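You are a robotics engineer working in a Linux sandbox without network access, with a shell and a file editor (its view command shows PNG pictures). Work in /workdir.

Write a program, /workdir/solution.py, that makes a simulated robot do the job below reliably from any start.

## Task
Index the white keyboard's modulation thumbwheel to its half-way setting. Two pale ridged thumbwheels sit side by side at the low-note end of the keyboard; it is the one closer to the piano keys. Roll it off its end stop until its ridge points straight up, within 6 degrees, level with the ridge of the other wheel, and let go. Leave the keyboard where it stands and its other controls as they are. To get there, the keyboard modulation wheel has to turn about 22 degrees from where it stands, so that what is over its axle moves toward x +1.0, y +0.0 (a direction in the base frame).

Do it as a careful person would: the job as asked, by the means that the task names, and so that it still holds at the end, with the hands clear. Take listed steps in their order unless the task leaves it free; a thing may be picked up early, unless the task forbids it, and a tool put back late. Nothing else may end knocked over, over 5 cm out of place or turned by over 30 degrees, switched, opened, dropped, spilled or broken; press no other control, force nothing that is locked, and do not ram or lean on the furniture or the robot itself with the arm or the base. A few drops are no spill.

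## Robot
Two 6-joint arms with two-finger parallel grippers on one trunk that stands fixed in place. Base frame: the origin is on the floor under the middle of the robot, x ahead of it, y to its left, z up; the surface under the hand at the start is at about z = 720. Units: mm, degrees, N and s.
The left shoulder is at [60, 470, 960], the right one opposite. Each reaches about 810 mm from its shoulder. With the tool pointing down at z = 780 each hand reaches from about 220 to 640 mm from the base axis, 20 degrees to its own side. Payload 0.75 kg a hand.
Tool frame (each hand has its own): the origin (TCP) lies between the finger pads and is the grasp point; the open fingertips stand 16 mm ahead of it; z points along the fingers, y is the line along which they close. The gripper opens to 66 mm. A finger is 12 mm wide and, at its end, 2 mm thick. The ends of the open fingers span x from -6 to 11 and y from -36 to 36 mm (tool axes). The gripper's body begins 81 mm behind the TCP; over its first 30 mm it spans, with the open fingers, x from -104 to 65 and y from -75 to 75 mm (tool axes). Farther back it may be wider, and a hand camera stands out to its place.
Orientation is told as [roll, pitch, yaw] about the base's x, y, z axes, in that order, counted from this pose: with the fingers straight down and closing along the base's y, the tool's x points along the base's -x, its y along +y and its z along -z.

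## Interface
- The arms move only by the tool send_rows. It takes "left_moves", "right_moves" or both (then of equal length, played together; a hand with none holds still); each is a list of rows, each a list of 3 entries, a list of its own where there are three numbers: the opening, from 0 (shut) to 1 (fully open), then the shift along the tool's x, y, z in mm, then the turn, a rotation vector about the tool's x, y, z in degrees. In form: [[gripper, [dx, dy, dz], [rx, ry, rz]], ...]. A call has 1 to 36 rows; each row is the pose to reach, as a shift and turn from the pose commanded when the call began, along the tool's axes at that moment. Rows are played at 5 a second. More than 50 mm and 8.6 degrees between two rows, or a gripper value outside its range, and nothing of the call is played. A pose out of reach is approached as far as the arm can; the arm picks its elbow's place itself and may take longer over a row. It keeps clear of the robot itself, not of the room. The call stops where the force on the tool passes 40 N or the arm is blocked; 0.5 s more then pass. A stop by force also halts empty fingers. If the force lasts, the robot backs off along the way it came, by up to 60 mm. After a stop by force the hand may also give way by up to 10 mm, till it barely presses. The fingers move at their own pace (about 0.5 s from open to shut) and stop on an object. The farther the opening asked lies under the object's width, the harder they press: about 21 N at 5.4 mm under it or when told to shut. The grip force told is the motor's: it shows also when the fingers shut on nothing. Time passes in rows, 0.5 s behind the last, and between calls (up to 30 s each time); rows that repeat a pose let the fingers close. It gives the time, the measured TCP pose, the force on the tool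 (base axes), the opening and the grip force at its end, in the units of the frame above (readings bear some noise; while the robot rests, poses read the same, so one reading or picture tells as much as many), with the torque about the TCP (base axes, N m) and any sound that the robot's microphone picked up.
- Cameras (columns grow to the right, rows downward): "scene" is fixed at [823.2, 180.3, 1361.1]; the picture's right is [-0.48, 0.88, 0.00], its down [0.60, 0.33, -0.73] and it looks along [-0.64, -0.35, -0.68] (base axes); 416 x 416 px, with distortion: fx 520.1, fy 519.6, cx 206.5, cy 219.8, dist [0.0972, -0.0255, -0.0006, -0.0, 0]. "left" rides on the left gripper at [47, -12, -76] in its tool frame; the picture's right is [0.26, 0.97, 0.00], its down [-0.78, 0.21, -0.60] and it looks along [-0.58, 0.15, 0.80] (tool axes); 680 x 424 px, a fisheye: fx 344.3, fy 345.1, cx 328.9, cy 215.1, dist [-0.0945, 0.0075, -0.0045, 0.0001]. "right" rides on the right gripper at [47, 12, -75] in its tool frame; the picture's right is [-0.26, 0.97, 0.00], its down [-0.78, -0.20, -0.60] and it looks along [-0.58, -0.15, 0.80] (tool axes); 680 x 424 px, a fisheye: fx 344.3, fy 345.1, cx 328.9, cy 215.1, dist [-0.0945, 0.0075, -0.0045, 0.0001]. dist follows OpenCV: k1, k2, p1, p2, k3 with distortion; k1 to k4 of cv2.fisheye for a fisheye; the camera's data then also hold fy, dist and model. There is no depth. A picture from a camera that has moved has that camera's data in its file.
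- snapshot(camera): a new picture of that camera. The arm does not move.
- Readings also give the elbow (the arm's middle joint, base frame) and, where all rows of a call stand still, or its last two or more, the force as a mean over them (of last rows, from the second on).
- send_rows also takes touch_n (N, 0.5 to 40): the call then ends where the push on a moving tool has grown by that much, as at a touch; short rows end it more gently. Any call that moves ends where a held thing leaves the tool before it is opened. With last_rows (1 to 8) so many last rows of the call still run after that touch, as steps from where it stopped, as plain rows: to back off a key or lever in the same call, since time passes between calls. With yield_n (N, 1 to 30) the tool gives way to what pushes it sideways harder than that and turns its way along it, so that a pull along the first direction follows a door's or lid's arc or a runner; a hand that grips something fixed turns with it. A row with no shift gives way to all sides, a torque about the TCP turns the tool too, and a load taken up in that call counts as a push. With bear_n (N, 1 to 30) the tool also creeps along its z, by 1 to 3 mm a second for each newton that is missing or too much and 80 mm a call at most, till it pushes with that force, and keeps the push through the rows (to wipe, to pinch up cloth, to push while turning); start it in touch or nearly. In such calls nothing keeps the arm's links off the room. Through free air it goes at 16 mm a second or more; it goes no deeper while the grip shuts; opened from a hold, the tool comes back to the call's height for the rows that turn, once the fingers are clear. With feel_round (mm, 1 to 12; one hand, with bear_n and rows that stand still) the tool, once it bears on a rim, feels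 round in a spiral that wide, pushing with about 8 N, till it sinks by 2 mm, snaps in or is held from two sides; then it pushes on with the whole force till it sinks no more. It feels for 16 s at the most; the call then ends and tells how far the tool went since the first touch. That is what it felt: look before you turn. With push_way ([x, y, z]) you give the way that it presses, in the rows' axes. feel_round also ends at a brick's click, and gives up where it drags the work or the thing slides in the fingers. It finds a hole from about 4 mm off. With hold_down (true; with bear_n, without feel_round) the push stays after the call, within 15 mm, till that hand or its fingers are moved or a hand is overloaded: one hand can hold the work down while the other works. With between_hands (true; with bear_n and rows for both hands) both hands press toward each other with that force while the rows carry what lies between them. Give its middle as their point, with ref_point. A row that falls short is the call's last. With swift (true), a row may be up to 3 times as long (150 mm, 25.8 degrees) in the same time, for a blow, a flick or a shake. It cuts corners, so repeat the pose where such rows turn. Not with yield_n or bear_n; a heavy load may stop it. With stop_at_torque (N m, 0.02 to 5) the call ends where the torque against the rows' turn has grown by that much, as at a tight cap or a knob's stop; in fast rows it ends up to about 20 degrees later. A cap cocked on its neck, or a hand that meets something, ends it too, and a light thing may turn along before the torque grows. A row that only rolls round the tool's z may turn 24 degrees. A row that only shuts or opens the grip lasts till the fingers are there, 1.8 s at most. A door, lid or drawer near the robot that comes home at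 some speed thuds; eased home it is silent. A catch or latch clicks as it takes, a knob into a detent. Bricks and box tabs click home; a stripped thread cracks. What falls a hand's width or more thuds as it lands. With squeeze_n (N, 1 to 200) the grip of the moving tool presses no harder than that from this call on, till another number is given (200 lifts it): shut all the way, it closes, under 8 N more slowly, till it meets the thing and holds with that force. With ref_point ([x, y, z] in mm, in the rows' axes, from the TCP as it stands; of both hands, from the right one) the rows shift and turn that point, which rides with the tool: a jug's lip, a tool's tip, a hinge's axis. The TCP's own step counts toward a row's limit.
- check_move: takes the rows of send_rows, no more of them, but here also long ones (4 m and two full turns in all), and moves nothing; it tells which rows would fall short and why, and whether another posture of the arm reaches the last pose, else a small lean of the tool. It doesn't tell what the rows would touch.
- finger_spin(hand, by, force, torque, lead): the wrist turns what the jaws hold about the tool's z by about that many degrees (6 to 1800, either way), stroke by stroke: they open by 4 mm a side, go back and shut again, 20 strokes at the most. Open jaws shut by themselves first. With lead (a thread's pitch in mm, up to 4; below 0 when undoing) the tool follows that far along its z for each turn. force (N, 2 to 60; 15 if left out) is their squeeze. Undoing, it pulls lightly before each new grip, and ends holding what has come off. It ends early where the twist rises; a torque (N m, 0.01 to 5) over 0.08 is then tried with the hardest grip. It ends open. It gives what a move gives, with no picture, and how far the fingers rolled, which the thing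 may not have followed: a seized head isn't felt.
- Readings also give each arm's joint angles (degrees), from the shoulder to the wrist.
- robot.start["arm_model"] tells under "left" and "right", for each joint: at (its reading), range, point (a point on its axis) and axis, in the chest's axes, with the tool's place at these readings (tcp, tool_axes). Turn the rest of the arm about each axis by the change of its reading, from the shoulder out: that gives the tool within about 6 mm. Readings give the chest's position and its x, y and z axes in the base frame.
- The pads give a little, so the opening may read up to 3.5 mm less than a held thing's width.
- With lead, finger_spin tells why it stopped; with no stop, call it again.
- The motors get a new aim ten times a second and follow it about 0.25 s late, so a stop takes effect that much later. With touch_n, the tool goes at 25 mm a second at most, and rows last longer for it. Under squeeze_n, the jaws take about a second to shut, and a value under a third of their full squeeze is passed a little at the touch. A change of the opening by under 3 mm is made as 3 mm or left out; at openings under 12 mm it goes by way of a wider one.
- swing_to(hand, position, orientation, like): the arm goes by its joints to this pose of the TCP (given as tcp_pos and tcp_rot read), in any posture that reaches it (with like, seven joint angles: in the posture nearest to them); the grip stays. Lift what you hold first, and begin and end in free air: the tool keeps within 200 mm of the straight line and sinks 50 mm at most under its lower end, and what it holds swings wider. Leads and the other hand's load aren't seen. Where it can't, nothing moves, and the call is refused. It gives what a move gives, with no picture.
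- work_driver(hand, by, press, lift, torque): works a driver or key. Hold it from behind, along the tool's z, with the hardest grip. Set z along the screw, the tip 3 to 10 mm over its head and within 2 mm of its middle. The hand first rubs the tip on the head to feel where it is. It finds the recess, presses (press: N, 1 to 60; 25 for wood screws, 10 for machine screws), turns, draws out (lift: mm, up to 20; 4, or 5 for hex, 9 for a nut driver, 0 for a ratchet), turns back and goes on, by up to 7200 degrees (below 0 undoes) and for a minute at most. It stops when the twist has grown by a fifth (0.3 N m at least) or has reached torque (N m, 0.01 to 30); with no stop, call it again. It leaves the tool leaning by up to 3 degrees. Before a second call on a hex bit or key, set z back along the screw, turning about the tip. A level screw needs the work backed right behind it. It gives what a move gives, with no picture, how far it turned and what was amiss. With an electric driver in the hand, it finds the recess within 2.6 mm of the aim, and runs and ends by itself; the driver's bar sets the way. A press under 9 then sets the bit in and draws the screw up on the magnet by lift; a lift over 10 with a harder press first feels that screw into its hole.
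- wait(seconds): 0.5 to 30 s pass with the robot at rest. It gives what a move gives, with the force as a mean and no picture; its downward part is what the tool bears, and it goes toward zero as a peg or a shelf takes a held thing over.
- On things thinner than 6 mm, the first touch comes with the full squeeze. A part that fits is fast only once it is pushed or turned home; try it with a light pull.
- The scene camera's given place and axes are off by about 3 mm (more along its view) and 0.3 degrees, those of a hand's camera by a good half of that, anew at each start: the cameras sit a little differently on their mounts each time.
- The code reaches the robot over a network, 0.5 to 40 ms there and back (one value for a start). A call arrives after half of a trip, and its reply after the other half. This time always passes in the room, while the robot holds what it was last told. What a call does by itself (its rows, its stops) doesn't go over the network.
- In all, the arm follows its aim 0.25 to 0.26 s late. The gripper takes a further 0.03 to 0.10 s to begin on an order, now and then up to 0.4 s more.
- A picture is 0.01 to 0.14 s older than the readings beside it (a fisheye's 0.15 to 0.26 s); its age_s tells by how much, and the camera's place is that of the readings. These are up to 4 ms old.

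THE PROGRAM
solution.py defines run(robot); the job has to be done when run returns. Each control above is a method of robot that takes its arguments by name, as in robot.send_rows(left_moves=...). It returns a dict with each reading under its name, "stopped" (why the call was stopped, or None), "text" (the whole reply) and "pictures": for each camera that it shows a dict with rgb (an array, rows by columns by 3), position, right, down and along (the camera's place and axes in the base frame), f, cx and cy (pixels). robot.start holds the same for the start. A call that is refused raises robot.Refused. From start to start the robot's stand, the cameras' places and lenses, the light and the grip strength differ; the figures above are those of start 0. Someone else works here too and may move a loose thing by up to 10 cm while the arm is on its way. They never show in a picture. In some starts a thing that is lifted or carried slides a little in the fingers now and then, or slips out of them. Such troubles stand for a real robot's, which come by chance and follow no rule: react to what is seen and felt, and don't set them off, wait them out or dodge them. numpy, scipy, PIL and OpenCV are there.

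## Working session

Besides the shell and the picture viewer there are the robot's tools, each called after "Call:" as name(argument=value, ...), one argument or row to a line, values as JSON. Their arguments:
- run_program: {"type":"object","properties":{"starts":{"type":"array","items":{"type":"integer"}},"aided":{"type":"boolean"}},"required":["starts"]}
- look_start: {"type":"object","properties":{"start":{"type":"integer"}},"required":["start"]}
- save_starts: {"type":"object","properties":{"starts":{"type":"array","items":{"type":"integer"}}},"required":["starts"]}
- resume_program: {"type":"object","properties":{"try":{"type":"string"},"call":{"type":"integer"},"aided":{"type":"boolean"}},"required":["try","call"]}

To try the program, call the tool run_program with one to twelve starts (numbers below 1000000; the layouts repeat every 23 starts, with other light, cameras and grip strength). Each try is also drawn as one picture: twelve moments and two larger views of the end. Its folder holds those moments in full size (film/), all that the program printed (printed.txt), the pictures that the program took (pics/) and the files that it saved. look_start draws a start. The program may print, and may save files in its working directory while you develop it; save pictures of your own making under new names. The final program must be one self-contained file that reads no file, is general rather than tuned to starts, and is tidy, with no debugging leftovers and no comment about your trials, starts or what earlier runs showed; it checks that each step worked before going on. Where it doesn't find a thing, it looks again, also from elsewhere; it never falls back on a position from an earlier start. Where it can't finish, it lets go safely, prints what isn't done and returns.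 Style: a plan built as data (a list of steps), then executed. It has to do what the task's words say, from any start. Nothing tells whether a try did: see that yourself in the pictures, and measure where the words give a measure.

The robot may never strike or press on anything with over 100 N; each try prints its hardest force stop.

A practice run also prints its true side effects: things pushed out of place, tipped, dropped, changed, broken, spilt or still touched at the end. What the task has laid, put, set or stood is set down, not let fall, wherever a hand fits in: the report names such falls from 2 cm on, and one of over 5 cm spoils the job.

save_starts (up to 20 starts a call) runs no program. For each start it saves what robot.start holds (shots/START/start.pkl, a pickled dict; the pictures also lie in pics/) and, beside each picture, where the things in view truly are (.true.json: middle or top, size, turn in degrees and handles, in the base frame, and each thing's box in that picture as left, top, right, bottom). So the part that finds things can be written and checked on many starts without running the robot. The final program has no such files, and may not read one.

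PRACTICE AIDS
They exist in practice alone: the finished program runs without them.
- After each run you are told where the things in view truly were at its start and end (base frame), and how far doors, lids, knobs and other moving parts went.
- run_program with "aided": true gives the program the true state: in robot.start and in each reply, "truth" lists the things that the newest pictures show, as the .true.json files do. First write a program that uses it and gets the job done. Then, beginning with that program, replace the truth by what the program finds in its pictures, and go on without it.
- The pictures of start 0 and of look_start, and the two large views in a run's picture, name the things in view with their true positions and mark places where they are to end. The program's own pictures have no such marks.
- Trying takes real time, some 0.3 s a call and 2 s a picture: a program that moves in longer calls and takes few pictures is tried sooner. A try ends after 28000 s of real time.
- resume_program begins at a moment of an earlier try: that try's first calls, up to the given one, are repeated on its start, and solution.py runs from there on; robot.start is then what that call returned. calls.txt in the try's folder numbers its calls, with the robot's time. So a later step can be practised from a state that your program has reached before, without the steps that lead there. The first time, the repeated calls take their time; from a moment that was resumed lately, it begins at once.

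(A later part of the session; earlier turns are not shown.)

View /workdir/v/scenes.png

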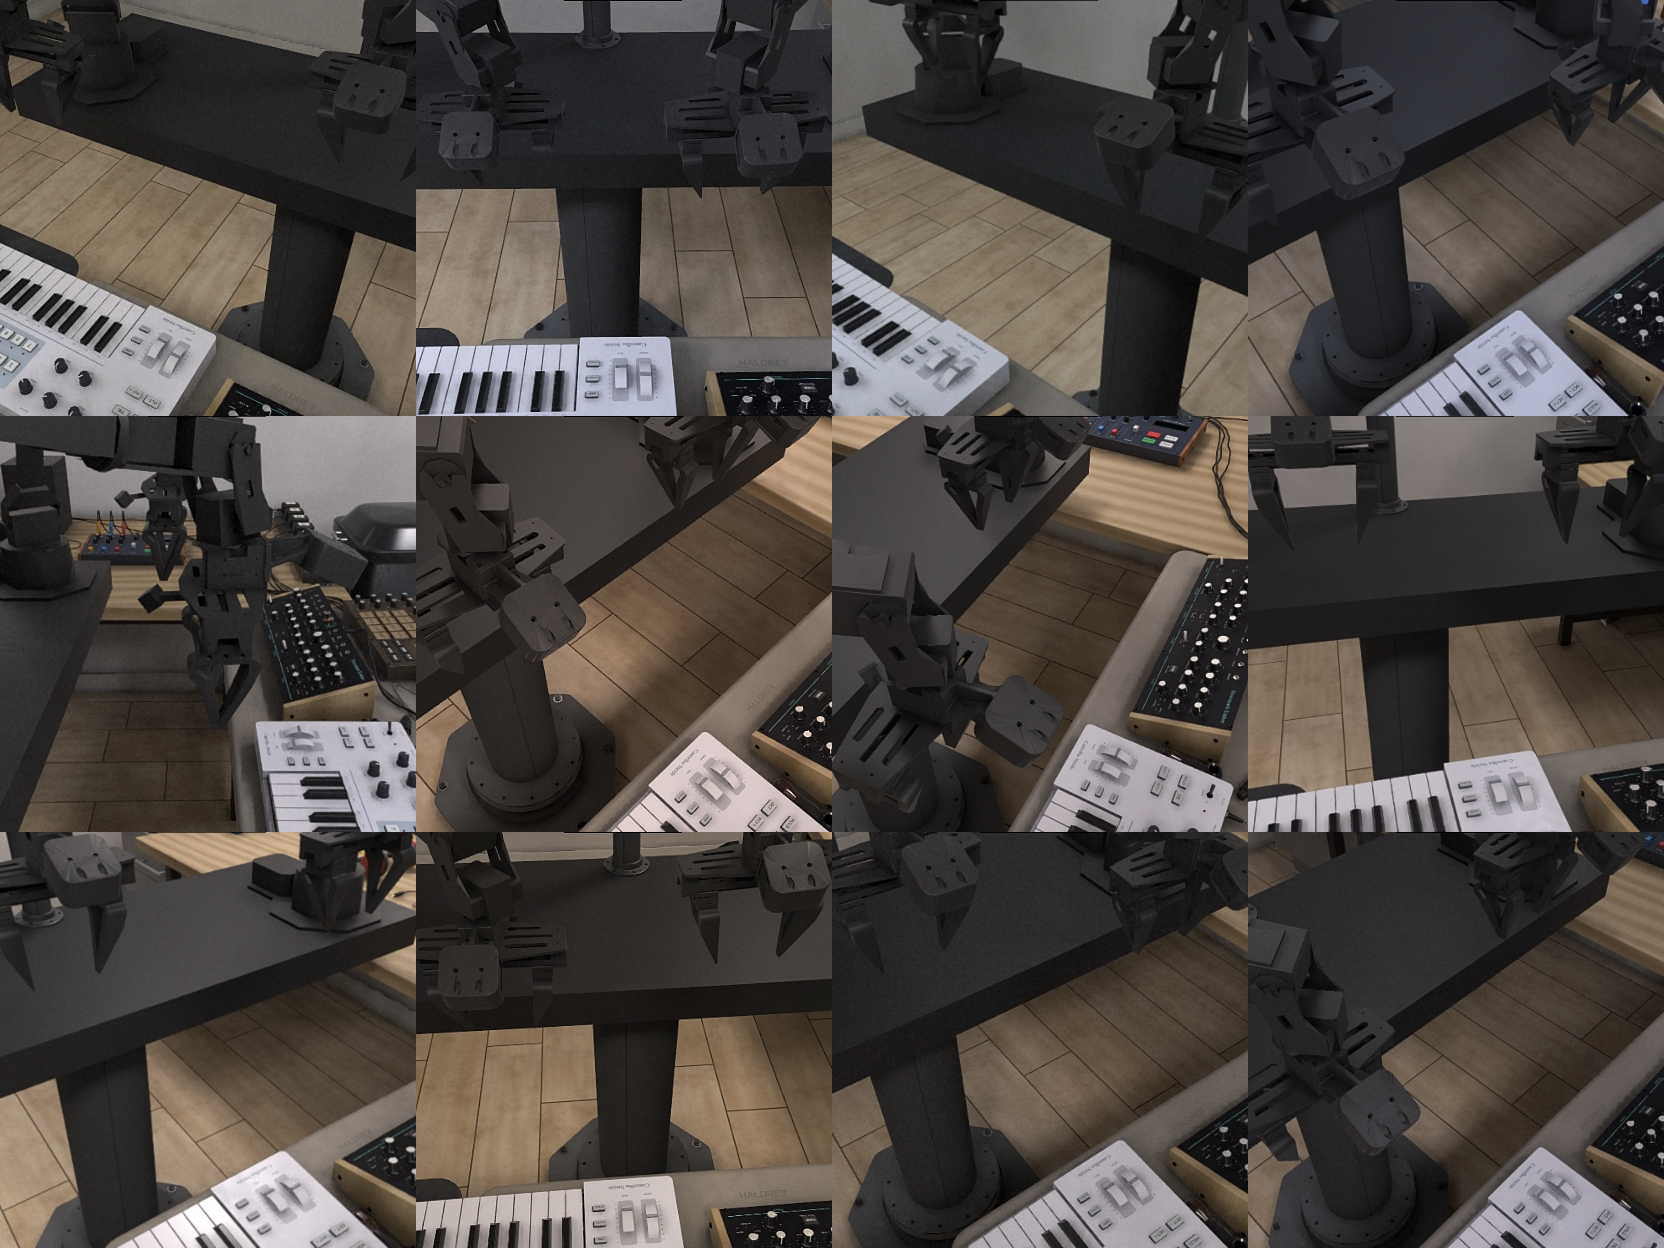

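View /workdir/v/rights.png

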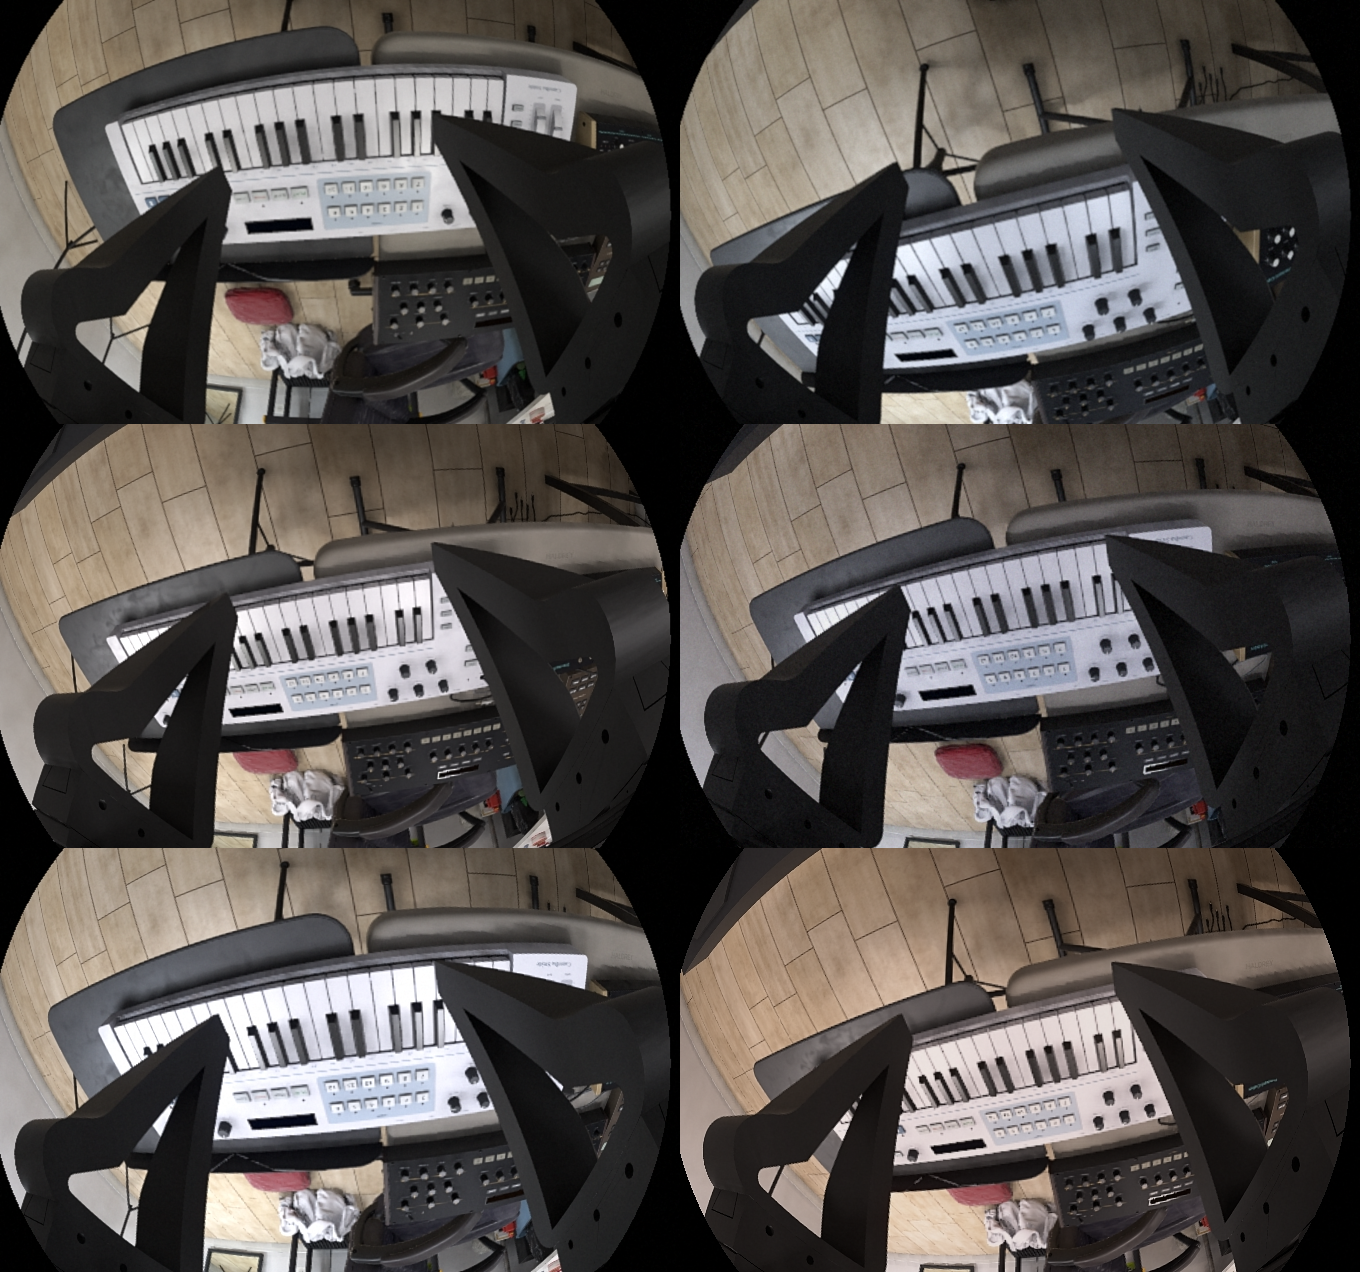

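```bash
cd /workdir; cat > base.py <<'EOF'
import numpy as np, cv2, pickle
from scipy.spatial.transform import Rotation as Rot
R0=np.diag([-1.,1.,-1.])
def rot(rpy): return Rot.from_euler('xyz',rpy,degrees=True).as_matrix()@R0
class Arm:
    def __init__(s,robot,side):
        s.r=robot;s.side=side;s.last=robot.start
        s.cp,s.cR=s.pos(),s.R(); s.g=1.0; s.log=[]
    def pos(s): return np.array(s.last[s.side+'_tcp_pos'],float)
    def R(s): return rot(s.last[s.side+'_tcp_rot'])
    def F(s): return np.array(s.last[s.side+'_force'],float)
    def cmd(s,p,R=None,g=None,step=30,hold=2,**kw):
        R=s.cR if R is None else R
        if g is not None: s.g=g
        d=s.cR.T@(np.array(p)-s.cp); rv=Rot.from_matrix(s.cR.T@R).as_rotvec(degrees=True)
        n=int(max(1,np.ceil(np.linalg.norm(d)/step),np.ceil(np.linalg.norm(rv)/6)))
        rows=[[s.g,list(map(float,d*k/n)),list(map(float,rv*k/n))] for k in list(range(1,n+1))+[n]*hold]
        s.last=s.r.send_rows(**{s.side+'_moves':rows},**kw)
        s.cp,s.cR=np.array(p,float),R
        print('cmd',np.round(p,1),'pos',s.pos(),'rot',s.last[s.side+'_tcp_rot'],'F',s.F(),'w',s.last[s.side+'_width'],s.last['stopped'],list(s.last.get('pictures',{})))
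        return s.last
    def snap(s,tag='',cam=None):
        r=s.r.snapshot(camera=cam or s.side)
        s.log.append(dict(tag=tag,rep=r,last={k:v for k,v in s.last.items() if k!='pictures'},cp=s.cp.copy(),cR=s.cR.copy()))
        return r
    def save(s): pickle.dump(s.log,open('log.pkl','wb'))
def wheel(rep):
    t=rep['truth']
    t=t['things'] if isinstance(t,dict) else t
    return [o for o in t if o['name']=='keyboard modulation wheel'][0]
EOF
cat base.py > solution.py; cat >> solution.py <<'EOF'
def run(robot):
    w=wheel(robot.start); P=np.array(w['pivot'])
    a=Arm(robot,'right')
    a.cmd([P[0]-40,P[1],950],rot([0,0,0]),g=0.0)
    print(a.last['text'])
    r=a.snap('high'); print(r.keys()); print(r['text'])
    for dx,dy,z,rpy in [(0,0,880,[0,0,0]),(20,0,830,[0,0,0]),(20,0,805,[0,0,0]),(-10,0,805,[0,0,0]),(-25,0,805,[0,0,0]),(40,14,810,[0,0,0]),(0,-20,810,[0,0,45]),(0,-20,810,[0,0,90]),(0,10,810,[0,0,90]),(0,40,810,[0,0,90]),(0,0,850,[0,0,0]),(0,0,810,[0,30,0]),(0,0,810,[0,-25,0])]:
        a.cmd([P[0]+dx,P[1]+dy,z],rot(rpy))
        a.snap(str((dx,dy,z,rpy)))
    a.cmd([P[0]-40,P[1],950],rot([0,0,0]))
    a.snap('scene','scene')
    a.save()
EOF
```

```text
(no output)
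```

Call:
run_program(
  starts=[0],
  aided=true,
)

```text
start 0: the program ran to its end; ended at 27 s after 30 calls; force stops 0; side effects: none; picture: runs/002_start0/film.png
truly, at the start (base frame, mm): keyboard modulation wheel middle [499.0, -60.0, 759.0], turned to -22.0 degrees (shut -22.0, open 22.0); middle d key middle [497.0, -285.0, 750.0], turned to -0.0 degrees (shut 0.0, open 4.0); middle c key middle [498.0, -263.0, 750.0], turned to -0.0 degrees (shut 0.0, open 4.0); middle e key middle [498.0, -307.0, 750.0], turned to -0.0 degrees (shut 0.0, open 4.0); low b key middle [497.0, -246.0, 750.0], turned to -0.0 degrees (shut 0.0, open 4.0); middle f key middle [497.0, -324.0, 750.0], turned to -0.0 degrees (shut 0.0, open 4.0); middle c sharp key middle [521.0, -274.0, 755.0], turned to -0.0 degrees (shut 0.0, open 4.0); middle d sharp key middle [521.0, -296.0, 755.0], turned to -0.0 degrees (shut 0.0, open 4.0); low a key middle [496.0, -224.0, 750.0], turned to -0.0 degrees (shut 0.0, open 4.0); middle g key middle [496.0, -346.0, 750.0], turned to -0.0 degrees (shut 0.0, open 4.0); low a sharp key middle [521.0, -236.0, 755.0], turned to -0.0 degrees (shut 0.0, open 4.0); middle f sharp key middle [521.0, -334.0, 755.0], turned to -0.0 degrees (shut 0.0, open 4.0); low g key middle [496.0, -203.0, 750.0], turned to -0.0 degrees (shut 0.0, open 4.0); middle a key middle [496.0, -367.0, 750.0], turned to -0.0 degrees (shut 0.0, open 4.0); low g sharp key middle [521.0, -214.0, 755.0], turned to -0.0 degrees (shut 0.0, open 4.0); middle g sharp key middle [521.0, -356.0, 755.0], turned to -0.0 degrees (shut 0.0, open 4.0)
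truly, at the end (base frame, mm): keyboard modulation wheel middle [499.0, -60.0, 759.0], turned to -22.0 degrees (shut -22.0, open 22.0); keyboard scale button middle [488.0, -92.0, 760.0], slid to -0.0 (shut 0.0, open 2.0); keyboard chord button middle [508.0, -92.0, 760.0], slid to -0.0 (shut 0.0, open 2.0); keyboard bend wheel middle [508.0, -32.0, 760.0], turned to 0.0 degrees (shut -22.0, open 22.0); low c key middle [498.0, -120.0, 750.0], turned to -0.0 degrees (shut 0.0, open 4.0); keyboard arpeggio button middle [528.0, -92.0, 760.0], slid to -0.0 (shut 0.0, open 2.0); low d key middle [497.0, -142.0, 750.0], turned to -0.0 degrees (shut 0.0, open 4.0); low c sharp key middle [521.0, -131.0, 755.0], turned to -0.0 degrees (shut 0.0, open 4.0); low e key middle [498.0, -164.0, 750.0], turned to -0.0 degrees (shut 0.0, open 4.0); low d sharp key middle [521.0, -154.0, 755.0], turned to -0.0 degrees (shut 0.0, open 4.0); low f key middle [497.0, -181.0, 750.0], turned to -0.0 degrees (shut 0.0, open 4.0); low g key middle [496.0, -203.0, 750.0], turned to -0.0 degrees (shut 0.0, open 4.0); low f sharp key middle [521.0, -191.0, 755.0], turned to -0.0 degrees (shut 0.0, open 4.0); keyboard octave up button middle [572.0, -52.0, 760.0], slid to -0.0 (shut 0.0, open 2.0); keyboard octave down button middle [572.0, -26.0, 760.0], slid to -0.0 (shut 0.0, open 2.0); mono synth noise knob middle [554.0, 72.0, 780.0], turned to 30.0 degrees (shut 0.0, open 280.0)
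truly, parts that move: keyboard modulation wheel turns from -22 (shut) to 22 (open) degrees: -22 at the start, -22 to -22 on the way, -22 at the end; middle d key turns from 0 (shut) to 4 (open) degrees: -0 at the start, -0 to -0 on the way, -0 at the end; middle c key turns from 0 (shut) to 4 (open) degrees: -0 at the start, -0 to -0 on the way, -0 at the end; middle e key turns from 0 (shut) to 4 (open) degrees: -0 at the start, -0 to -0 on the way, -0 at the end; low b key turns from 0 (shut) to 4 (open) degrees: -0 at the start, -0 to -0 on the way, -0 at the end; middle f key turns from 0 (shut) to 4 (open) degrees: -0 at the start, -0 to -0 on the way, -0 at the end; middle c sharp key turns from 0 (shut) to 4 (open) degrees: -0 at the start, -0 to -0 on the way, -0 at the end; middle d sharp key turns from 0 (shut) to 4 (open) degrees: -0 at the start, -0 to -0 on the way, -0 at the end
cmd [468. -60. 950.] pos [468.  -65.8 952.8] rot [0.0, -0.1, 0.0] F [-7.2 -8.6  0. ] w 0.0 None []
time: 2.2
left_tcp_pos: [333.4, 119.9, 1021.9]
left_tcp_rot: [0.5, 0.3, -0.1]
left_force: [-1.0, 2.0, -2.8]
left_moment: [-0.27, -0.11, -0.03]
left_width: 66.1
left_gripper_force: 0.0
left_joint angles: [52.0, 17.4, 0.0, 73.9, -0.1, 89.3, 51.9]
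left_elbow: [150.1, 355.0, 1229.2]
right_tcp_pos: [468.0, -65.8, 952.8]
right_tcp_rot: [0.0, -0.1, 0.0]
right_force: [-7.2, -8.6, 0.0]
right_moment: [0.31, -0.13, 0.09]
right_width: 0.0
right_gripper_force: 16.3
right_joint angles: [44.7, 58.4, 0.0, 14.9, 0.0, 106.7, 44.7]
right_elbow: [264.0, -267.7, 1066.0]
right hand out of reach, approached as far as the arm can: row 8 (row 8: the arm is stretched; short by 5.0 mm and 0.0 degrees)
right joints allow a turn about the tool's z of: [130.0, -220.0]
chest position: [0.0, -0.0, 959.9]
chest axes: [[1.0, 0.0, 0.0], [0.0, 1.0, 0.0], [0.0, 0.0, 1.0]]
dict_keys(['stopped', 'text', 'taken', 'truth', 'pictures'])
taken
cmd [508. -60. 880.] pos [477.1 -66.2 928.9] rot [-0.3, 0.1, -0.1] F [-4.7 -3.8  3.2] w 0.0 None []
cmd [528. -60. 830.] pos [496.3 -66.7 882.5] rot [0.1, -0.3, -0.2] F [-0.4  0.5  4.2] w 0.0 None []
cmd [528. -60. 805.] pos [497.2 -65.9 844.3] rot [-0.8, 0.6, -0.2] F [10.5 10.   1.7] w 0.0 None []
cmd [498. -60. 805.] pos [466.6 -69.9 833.4] rot [-1.6, 1.4, 0.0] F [23.6 23.8 -2.4] w 0.0 None []
cmd [483. -60. 805.] pos [451.4 -70.1 833.5] rot [-1.6, 1.3, 0.0] F [19.8 20.3 -2.4] w 0.0 None []
cmd [548. -46. 810.] pos [494.7 -58.4 856.1] rot [0.0, -0.2, -0.1] F [-5.  -4.3  2.7] w 0.0 None []
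cmd [508. -80. 810.] pos [454.9 -96.4 838.4] rot [-0.3, 1.7, 44.6] F [19.4 19.4 -2.2] w 0.0 None []
cmd [508. -80. 810.] pos [454.3 -97.  838.8] rot [1.0, 1.5, 89.8] F [-0.5  0.2 -5.9] w 0.0 None []
cmd [508. -50. 810.] pos [456.1 -64.6 856.8] rot [-0.5, 0.2, 90.3] F [-19.  -19.9  -1.2] w 0.0 None []
cmd [508. -20. 810.] pos [457.  -33.1 855.9] rot [-0.5, 0.2, 90.3] F [-21.2 -24.9  -2.2] w 0.0 None []
cmd [508. -60. 850.] pos [455.2 -74.1 877.2] rot [-1.6, 1.0, 0.2] F [18.5 18.5 -1.3] w 0.0 None []
cmd [508. -60. 810.] pos [456.7 -72.8 877.8] rot [0.0, 13.3, 0.2] F [-9.7 -8.6  0.5] w 0.0 None []
cmd [508. -60. 810.] pos [455.7 -76.7 861.7] rot [-2.1, -40.4, 1.1] F [10.  16.1 -4.5] w 0.0 None []
cmd [468. -60. 950.] pos [376.1 -72.6 984.8] rot [-1.8, -15.6, 0.8] F [-1.9 -2.3 -7.7] w 0.0 None []
```

```bash
cd /workdir; ls runs/002_start0 runs/002_start0/pics runs/002_start0/film; python3 -c "
import pickle,cv2,numpy as np
L=pickle.load(open('runs/002_start0/log.pkl','rb'))
ims=[l['rep']['pictures']['right']['rgb'] for l in L if 'right' in l['rep']['pictures']]
sel=[0,2,3,4,7,9]
m=np.vstack([np.hstack([ims[i] for i in sel[r*2:r*2+2]]) for r in range(3)])
cv2.imwrite('v/a.png',m[...,::-1])
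"
```

```text
runs/002_start0:
calls.txt
film
film.png
log.pkl
pics
printed.txt
solution.py

runs/002_start0/film:
00_0s.png
01_6s.png
02_6s.png
03_12s.png
04_17s.png
05_17s.png
06_22s.png
07_22s.png
08_27s.png
09_27s.png
10_27s.png
11_27s.png

runs/002_start0/pics:
000_left.json
000_left.png
000_right.json
000_right.png
000_scene.json
000_scene.png
002_right.json
002_right.png
004_right.json
004_right.png
006_right.json
006_right.png
009_right.json
009_right.png
011_right.json
011_right.png
013_right.json
013_right.png
015_right.json
015_right.png
018_right.json
018_right.png
020_right.json
020_right.png
022_right.json
022_right.png
024_right.json
024_right.png
027_right.json
027_right.png
030_right.json
030_right.png
032_right.json
032_right.png
035_scene.json
035_scene.png
```

View /workdir/v/a.png

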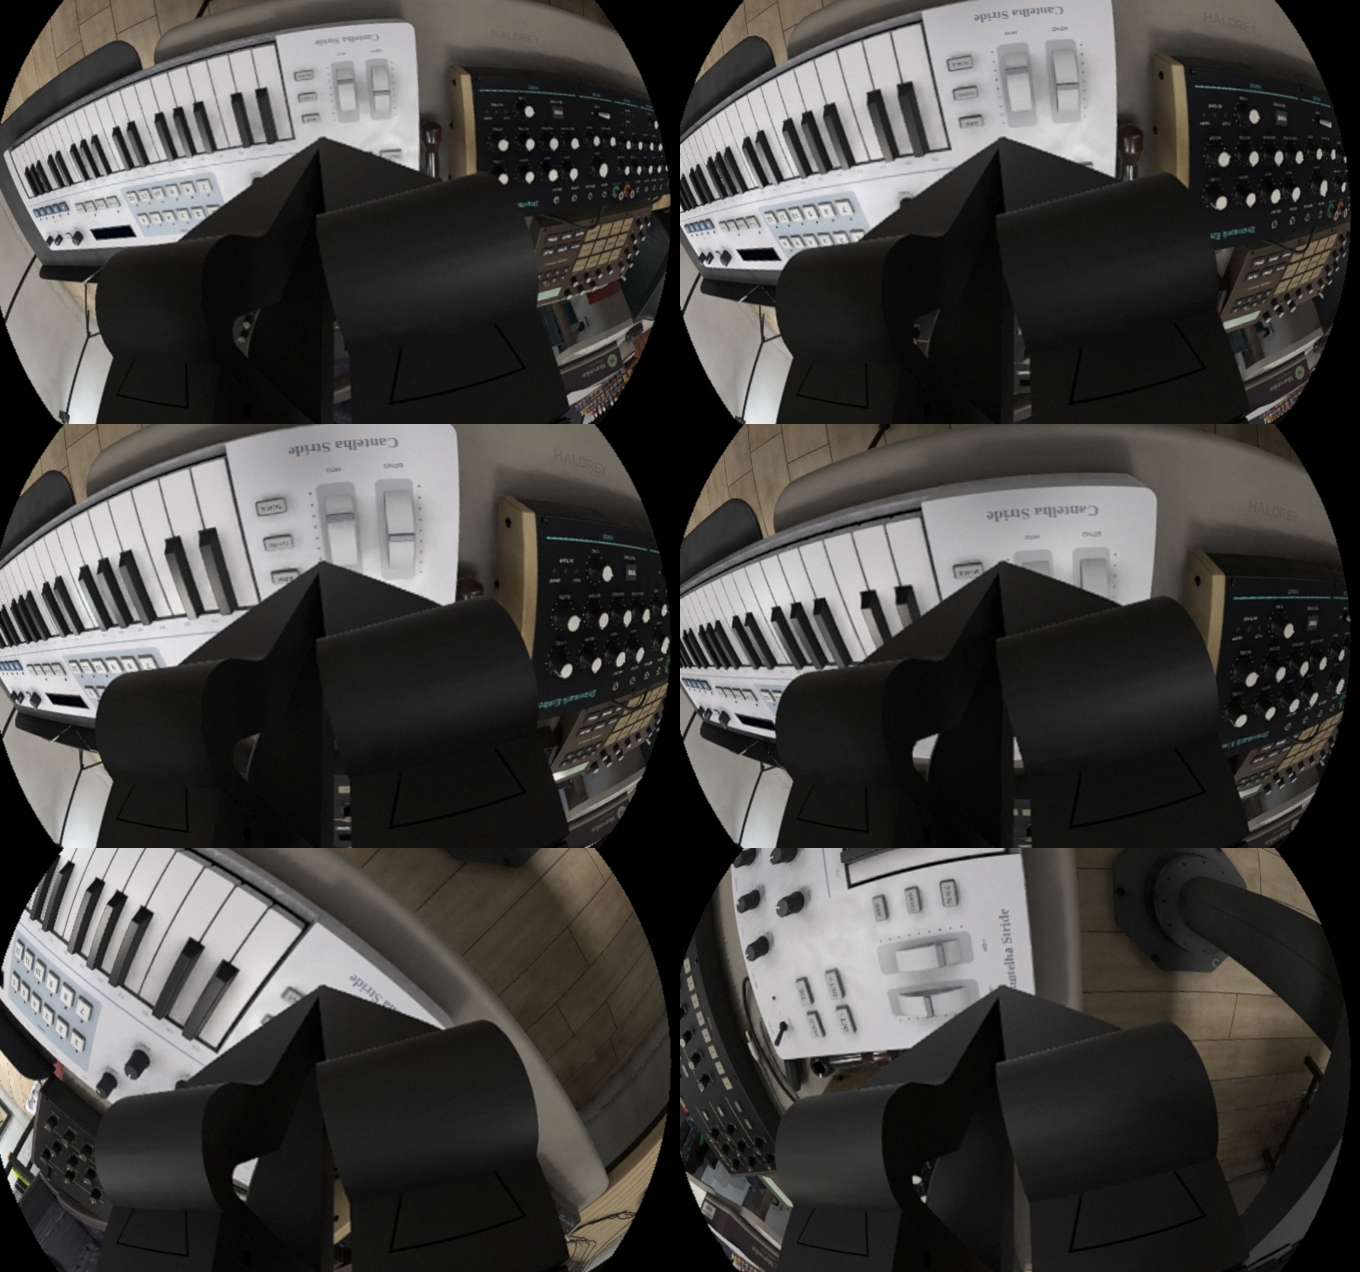

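View /workdir/runs/002_start0/film.png

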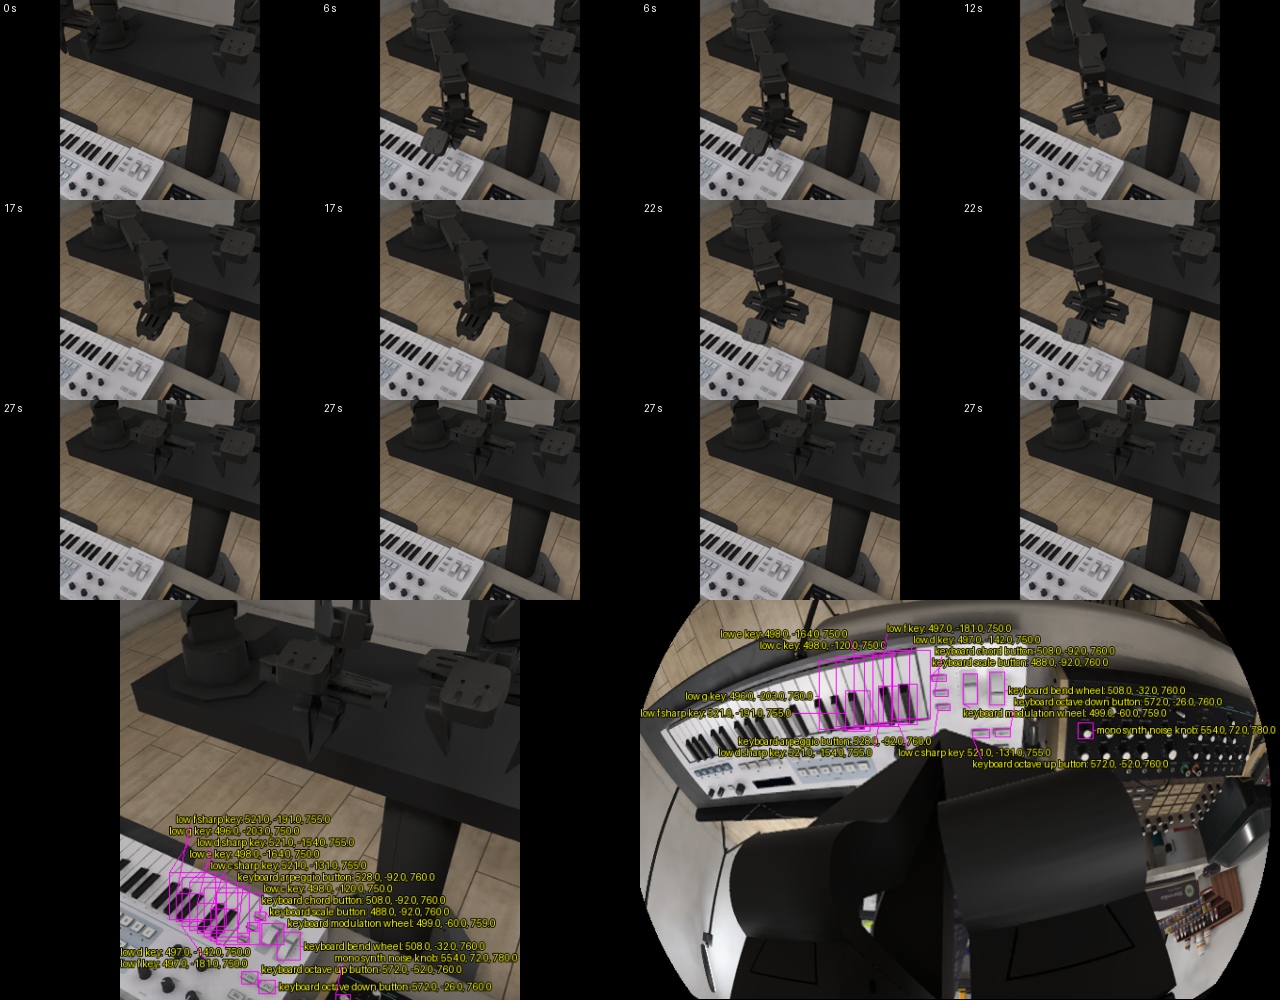

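```bash
cd /workdir; python3 -c "
import pickle,cv2,numpy as np
L=pickle.load(open('runs/002_start0/log.pkl','rb'))
ims=[l['rep']['pictures']['right']['rgb'] for l in L if 'right' in l['rep']['pictures']]
a=cv2.resize(ims[3][0:190,220:480],None,fx=5,fy=5,interpolation=cv2.INTER_CUBIC)
b=cv2.resize(ims[9][20:210,100:360],None,fx=5,fy=5,interpolation=cv2.INTER_CUBIC)
cv2.imwrite('v/a.png',np.vstack([a,b])[...,::-1])
for o in L[3]['rep']['truth']: print(o)
"; cat runs/002_start0/calls.txt | head -20
```

```text
{'name': 'keyboard modulation wheel', 'centre': [499.0, -60.0, 759.0], 'handles': [[496.0, -60.0, 766.0]], 'moves': 'turns', 'axis': [0.0, 1.0, 0.0], 'pivot': [508.0, -60.0, 736.0], 'now': -22.0, 'shut_open': [-22.0, 22.0]}
{'name': 'keyboard bend wheel', 'centre': [508.0, -32.0, 760.0], 'handles': [[508.0, -32.0, 768.0]], 'moves': 'turns', 'axis': [0.0, 1.0, 0.0], 'pivot': [508.0, -32.0, 736.0], 'now': 0.0, 'shut_open': [-22.0, 22.0]}
{'name': 'keyboard scale button', 'centre': [488.0, -92.0, 760.0], 'handles': [[488.0, -92.0, 761.0]], 'moves': 'slides', 'axis': [0.0, 0.0, -1.0], 'now': -0.0, 'shut_open': [0.0, 2.0]}
{'name': 'keyboard chord button', 'centre': [508.0, -92.0, 760.0], 'handles': [[508.0, -92.0, 761.0]], 'moves': 'slides', 'axis': [0.0, 0.0, -1.0], 'now': -0.0, 'shut_open': [0.0, 2.0]}
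{'name': 'keyboard arpeggio button', 'centre': [528.0, -92.0, 760.0], 'handles': [[528.0, -92.0, 761.0]], 'moves': 'slides', 'axis': [0.0, 0.0, -1.0], 'now': -0.0, 'shut_open': [0.0, 2.0]}
{'name': 'low c key', 'centre': [498.0, -120.0, 750.0], 'handles': [[474.0, -122.0, 756.0]], 'moves': 'turns', 'axis': [0.0, -1.0, 0.0], 'pivot': [575.0, -122.0, 750.0], 'now': -0.0, 'shut_open': [0.0, 4.0]}
{'name': 'keyboard octave up button', 'centre': [572.0, -52.0, 760.0], 'handles': [[572.0, -52.0, 761.0]], 'moves': 'slides', 'axis': [0.0, 0.0, -1.0], 'now': -0.0, 'shut_open': [0.0, 2.0]}
{'name': 'low c sharp key', 'centre': [521.0, -131.0, 755.0], 'handles': [[512.0, -131.0, 764.0]], 'moves': 'turns', 'axis': [0.0, -1.0, 0.0], 'pivot': [575.0, -131.0, 750.0], 'now': -0.0, 'shut_open': [0.0, 4.0]}
{'name': 'keyboard octave down button', 'centre': [572.0, -26.0, 760.0], 'handles': [[572.0, -26.0, 761.0]], 'moves': 'slides', 'axis': [0.0, 0.0, -1.0], 'now': -0.0, 'shut_open': [0.0, 2.0]}
{'name': 'low d key', 'centre': [497.0, -142.0, 750.0], 'handles': [[474.0, -142.0, 756.0]], 'moves': 'turns', 'axis': [0.0, -1.0, 0.0], 'pivot': [575.0, -142.0, 750.0], 'now': -0.0, 'shut_open': [0.0, 4.0]}
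{'name': 'low d sharp key', 'centre': [521.0, -154.0, 755.0], 'handles': [[512.0, -154.0, 764.0]], 'moves': 'turns', 'axis': [0.0, -1.0, 0.0], 'pivot': [575.0, -154.0, 750.0], 'now': -0.0, 'shut_open': [0.0, 4.0]}
{'name': 'keyboard gate knob', 'centre': [588.0, -115.0, 766.0], 'handles': [[588.0, -115.0, 768.0]], 'moves': 'turns', 'axis': [0.0, 0.0, -1.0], 'pivot': [588.0, -115.0, 758.0], 'now': 170.0, 'shut_open': [0.0, 280.0]}
{'name': 'keyboard tie button', 'centre': [600.0, -52.0, 760.0], 'handles': [[600.0, -52.0, 761.0]], 'moves': 'slides', 'axis': [0.0, 0.0, -1.0], 'now': -0.0, 'shut_open': [0.0, 2.0]}
{'name': 'keyboard hold button', 'centre': [600.0, -26.0, 760.0], 'handles': [[600.0, -26.0, 761.0]], 'moves': 'slides', 'axis': [0.0, 0.0, -1.0], 'now': -0.0, 'shut_open': [0.0, 2.0]}
{'name': 'low e key', 'centre': [498.0, -164.0, 750.0], 'handles': [[474.0, -163.0, 756.0]], 'moves': 'turns', 'axis': [0.0, -1.0, 0.0], 'pivot': [575.0, -163.0, 750.0], 'now': -0.0, 'shut_open': [0.0, 4.0]}
{'name': 'keyboard shift knob', 'centre': [588.0, -153.0, 766.0], 'handles': [[588.0, -153.0, 768.0]], 'moves': 'turns', 'axis': [0.0, 0.0, -1.0], 'pivot': [588.0, -153.0, 758.0], 'now': 140.0, 'shut_open': [0.0, 280.0]}
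1 2.2 s send_rows
2 2.3 s snapshot
3 3.2 s send_rows
4 3.3 s snapshot
5 4.6 s send_rows
6 4.7 s snapshot
7 5.8 s send_rows
8 5.9 s snapshot
9 7.1 s send_rows
10 7.1 s snapshot
11 8.2 s send_rows
12 8.3 s snapshot
13 9.5 s send_rows
14 9.5 s snapshot
15 12.1 s send_rows
16 12.1 s snapshot
17 14.7 s send_rows
18 14.7 s snapshot
19 15.9 s send_rows
20 15.9 s snapshot
```

View /workdir/v/a.png

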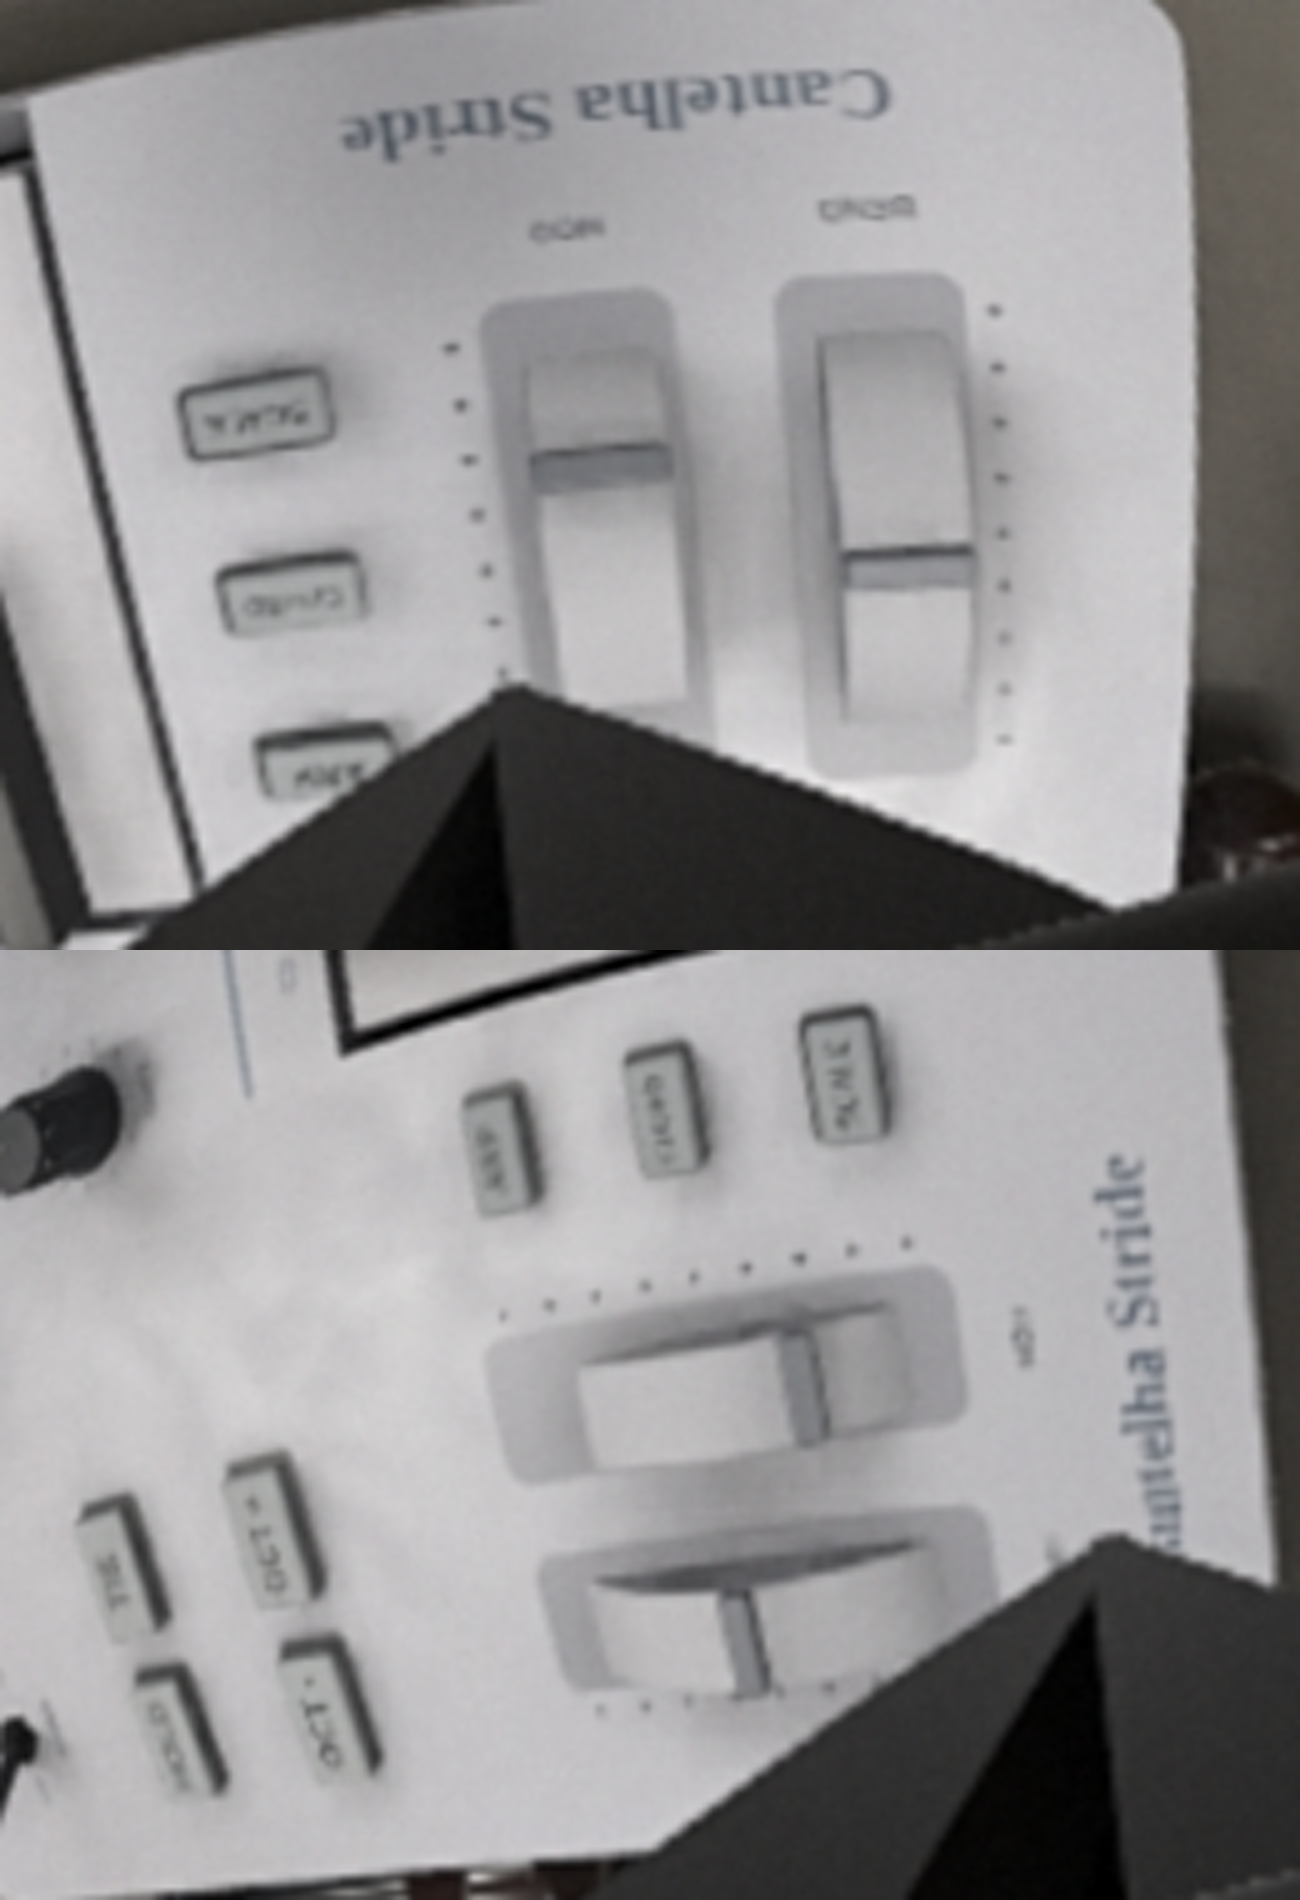

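```bash
cd /workdir; cat > kin.py <<'EOF'
import numpy as np,pickle
from scipy.spatial.transform import Rotation as Rot
from scipy.optimize import least_squares
s=pickle.load(open('shots/0/start.pkl','rb'))
AM=s['arm_model']
def fk(side,q,AM=AM):
    m=AM[side]; R=np.eye(3); t=np.zeros(3); ax=[];pt=[]
    for i in range(7):
        a=np.array(m['axis'][i]);p=np.array(m['point'][i])
        if not a.any(): continue
        a=a/np.linalg.norm(a)
        ax.append(R@a);pt.append(R@p+t)
        Ri=Rot.from_rotvec(a*np.radians(q[i]-m['at'][i])).as_matrix()
        t=t+R@(p-Ri@p); R=R@Ri
    P=R@np.array(m['tcp'])+t
    J=np.array([np.r_[np.cross(a,P-p),a] for a,p in zip(ax,pt)]).T
    return P+[0,0,960],R@np.array(m['tool_axes']).T,J
def ik(side,p,R,q0=None):
    best=None
    for q6 in ([-150,-50,50,150] if q0 is None else [None]):
        q=np.array([45,40,0,60,0,50,q6],float) if q0 is None else np.array(q0,float)
        def f(x):
            P,Rr,_=fk(side,x); return np.r_[P-p,200*Rot.from_matrix(Rr@R.T).as_rotvec(),x[2]]
        rg=np.array(AM[side]['range']);rg[2]=[-1,1]
        r=least_squares(f,q,bounds=(rg[:,0],rg[:,1]))
        if best is None or r.cost<best.cost-1e-6: best=r
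    return best.x,best.cost
def lean(a,az,spin):
    # a: lean; az: azimuth of the lean; spin 0: camera on the far side
    a,az=np.radians([a,az])
    z=np.array([np.sin(a)*np.cos(az),np.sin(a)*np.sin(az),-np.cos(a)])
    x=np.array([np.cos(a)*np.cos(az),np.cos(a)*np.sin(az),np.sin(a)])
    return np.c_[x,np.cross(z,x),z]@Rot.from_rotvec([0,0,np.radians(spin)]).as_matrix()
if __name__=='__main__':
    np.set_printoptions(precision=1,suppress=True,linewidth=200)
    for y in (-60,-10,40):
      for a,az,sp in [(35,0,0),(40,0,0),(35,20,0),(35,45,0),(35,45,45),(35,45,-45),(30,45,0),(25,45,0),(40,0,90),(40,0,-90),(35,45,180)]:
        R=lean(a,az,sp);p=np.array([500,y,765])-R@[8,0,16]
        q,c=ik('right',p,R); print(y,a,az,sp,q,round(c,1))
EOF
python3 kin.py
```

```text
-60 35 0 0 [ 52.9  49.8   0.   75.1 -44.   41.3 -96.8] 0.0
-60 40 0 0 [ 54.3  49.8   0.   77.8 -54.2  40.1 -86.6] 0.0
-60 35 20 0 [  49.    45.     0.    85.   -42.5   24.4 -115.8] 0.0
-60 35 45 0 [ 42.4  43.1   0.   89.    6.6  12.9 171.4] 0.0
-60 35 45 45 [  43.1   43.2   -0.    88.5    4.5   13.3 -141. ] 0.0
-60 35 45 -45 [  41.7   43.3   -0.    88.3 -171.9  -13.6  -55.6] 0.0
-60 30 45 0 [ 42.5  44.1   0.   84.3   3.4  21.6 174.6] 0.0
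-60 25 45 0 [ 42.4  45.6  -0.   79.    2.9  30.4 175. ] 0.9
-60 40 0 90 [ 54.2  50.9  -0.   74.4 -51.9  41.6   0.4] 0.0
-60 40 0 -90 [ 53.1  48.7   0.   78.9 125.8 -39.3   2.5] 0.0
-60 35 45 180 [42.5 43.9  0.  85.   5.2 16.2 -7.1] 0.0
-10 35 0 0 [  56.1   57.7   -0.    58.5  -38.8   49.5 -101.9] 0.0
-10 40 0 0 [ 57.3  57.4   0.   61.9 -47.4  47.4 -93.6] 0.0
-10 35 20 0 [  52.6   51.4    0.    71.7  -36.3   31.5 -120.4] 0.0
-10 35 45 0 [  46.7   48.5   -0.    77.7   -3.8   18.8 -175. ] 0.4
-10 35 45 45 [  47.2   48.7   -0.    77.    -4.    19.4 -129.4] 0.0
-10 35 45 -45 [ 46.   48.6   0.   77.1  -1.6  19.2 137.2] 0.0
-10 30 45 0 [  46.9   49.9    0.    72.4   -3.5   27.7 -175. ] 3.6
-10 25 45 0 [  47.    52.     0.    66.1   -3.3   36.8 -175. ] 10.1
-10 40 0 90 [ 57.2  59.   -0.   57.3 -45.5  49.4  -6.6] 0.0
-10 40 0 -90 [ 56.3  56.1   0.   63.4 132.6 -46.5  -4.2] 0.0
-10 35 45 180 [46.6 49.7  0.  73.1 -2.4 22.3  3.4] 0.0
40 35 0 0 [  58.7   70.     0.    33.4  -34.    61.  -108.7] 1.7
40 40 0 0 [  59.9   69.3    0.    37.3  -40.9   58.2 -102.6] 0.0
40 35 20 0 [  55.7   59.9    0.    54.2  -31.    40.6 -125.1] 0.0
40 35 45 0 [  50.2   55.4   -0.    63.4   -6.7   26.4 -169.7] 0.0
40 35 45 45 [  50.8   55.7   -0.    62.4   -7.4   27.2 -123.7] 0.0
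40 35 45 -45 [ 49.6  55.5   0.   62.8  -5.8  26.8 143.9] 0.0
40 30 45 0 [  50.1   57.6   -0.    56.5   -4.3   36.  -172.1] 0.0
40 25 45 0 [  49.9   61.     0.    47.7   -2.9   46.3 -173.6] 0.0
40 40 0 90 [ 59.7  70.   -0.   34.7 -40.1  58.6 -14.2] 13.0
40 40 0 -90 [ 59.   67.2  -0.   40.4 138.8 -56.7 -12.5] 0.0
40 35 45 180 [50.1 57.3 -0.  57.6 -5.8 30.5  9.1] 0.0
```

```bash
cd /workdir; cat >> base.py <<'EOF'
def lean(a,az=0,spin=0):
    a,az=np.radians([a,az])
    z=np.array([np.sin(a)*np.cos(az),np.sin(a)*np.sin(az),-np.cos(a)])
    x=np.array([np.cos(a)*np.cos(az),np.cos(a)*np.sin(az),np.sin(a)])
    return np.c_[x,np.cross(z,x),z]@Rot.from_rotvec([0,0,np.radians(spin)]).as_matrix()
TIP=np.array([8,0,16.])
def setup(robot,side):
    sg=1 if side=='left' else -1
    a=Arm(robot,side); b=Arm(robot,'left' if side=='right' else 'right')
    b.cmd([330,-sg*330,1020],step=40)
    a.cmd([380,sg*200,960],rot([0,0,-sg*90]),step=40,hold=0)
    a.cmd([400,sg*160,930],rot([0,0,-sg*179]),step=40,hold=0)
    return a,b
EOF
cat base.py > solution.py; cat >> solution.py <<'EOF'
def run(robot):
    w=wheel(robot.start); P=np.array(w['pivot'])
    side='right' if P[1]<0 else 'left'
    a,b=setup(robot,side)
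    R=lean(38)
    def tip(dx,dy,z,R=R,**k):
        a.cmd(np.array([P[0]+dx,P[1]+dy,z])-R@TIP,R,**k); 
        if 'reach' in a.last['text']: print(a.last['text']); raise SystemExit
    tip(-50,0,880); a.snap('high')
    print(a.last['text'])
    tip(-20,0,830); a.snap('mid')
    for g in (1,.75,.5,.25,0.1,0):
        tip(10,0,800,g=g,hold=4); a.snap('g%g'%g)
    for dx,dy,z in [(-50,0,850),(-60,0,810),(-40,0,795),(-20,0,795),(-40,-30,795),(-40,20,795),(-75,0,795),(20,0,800)]:
        tip(dx,dy,z); a.snap(str((dx,dy,z)))
    print(a.last['text'])
    a.snap('scene','scene')
    tip(-50,0,880)
    a.save()
EOF
```

```text
(no output)
```

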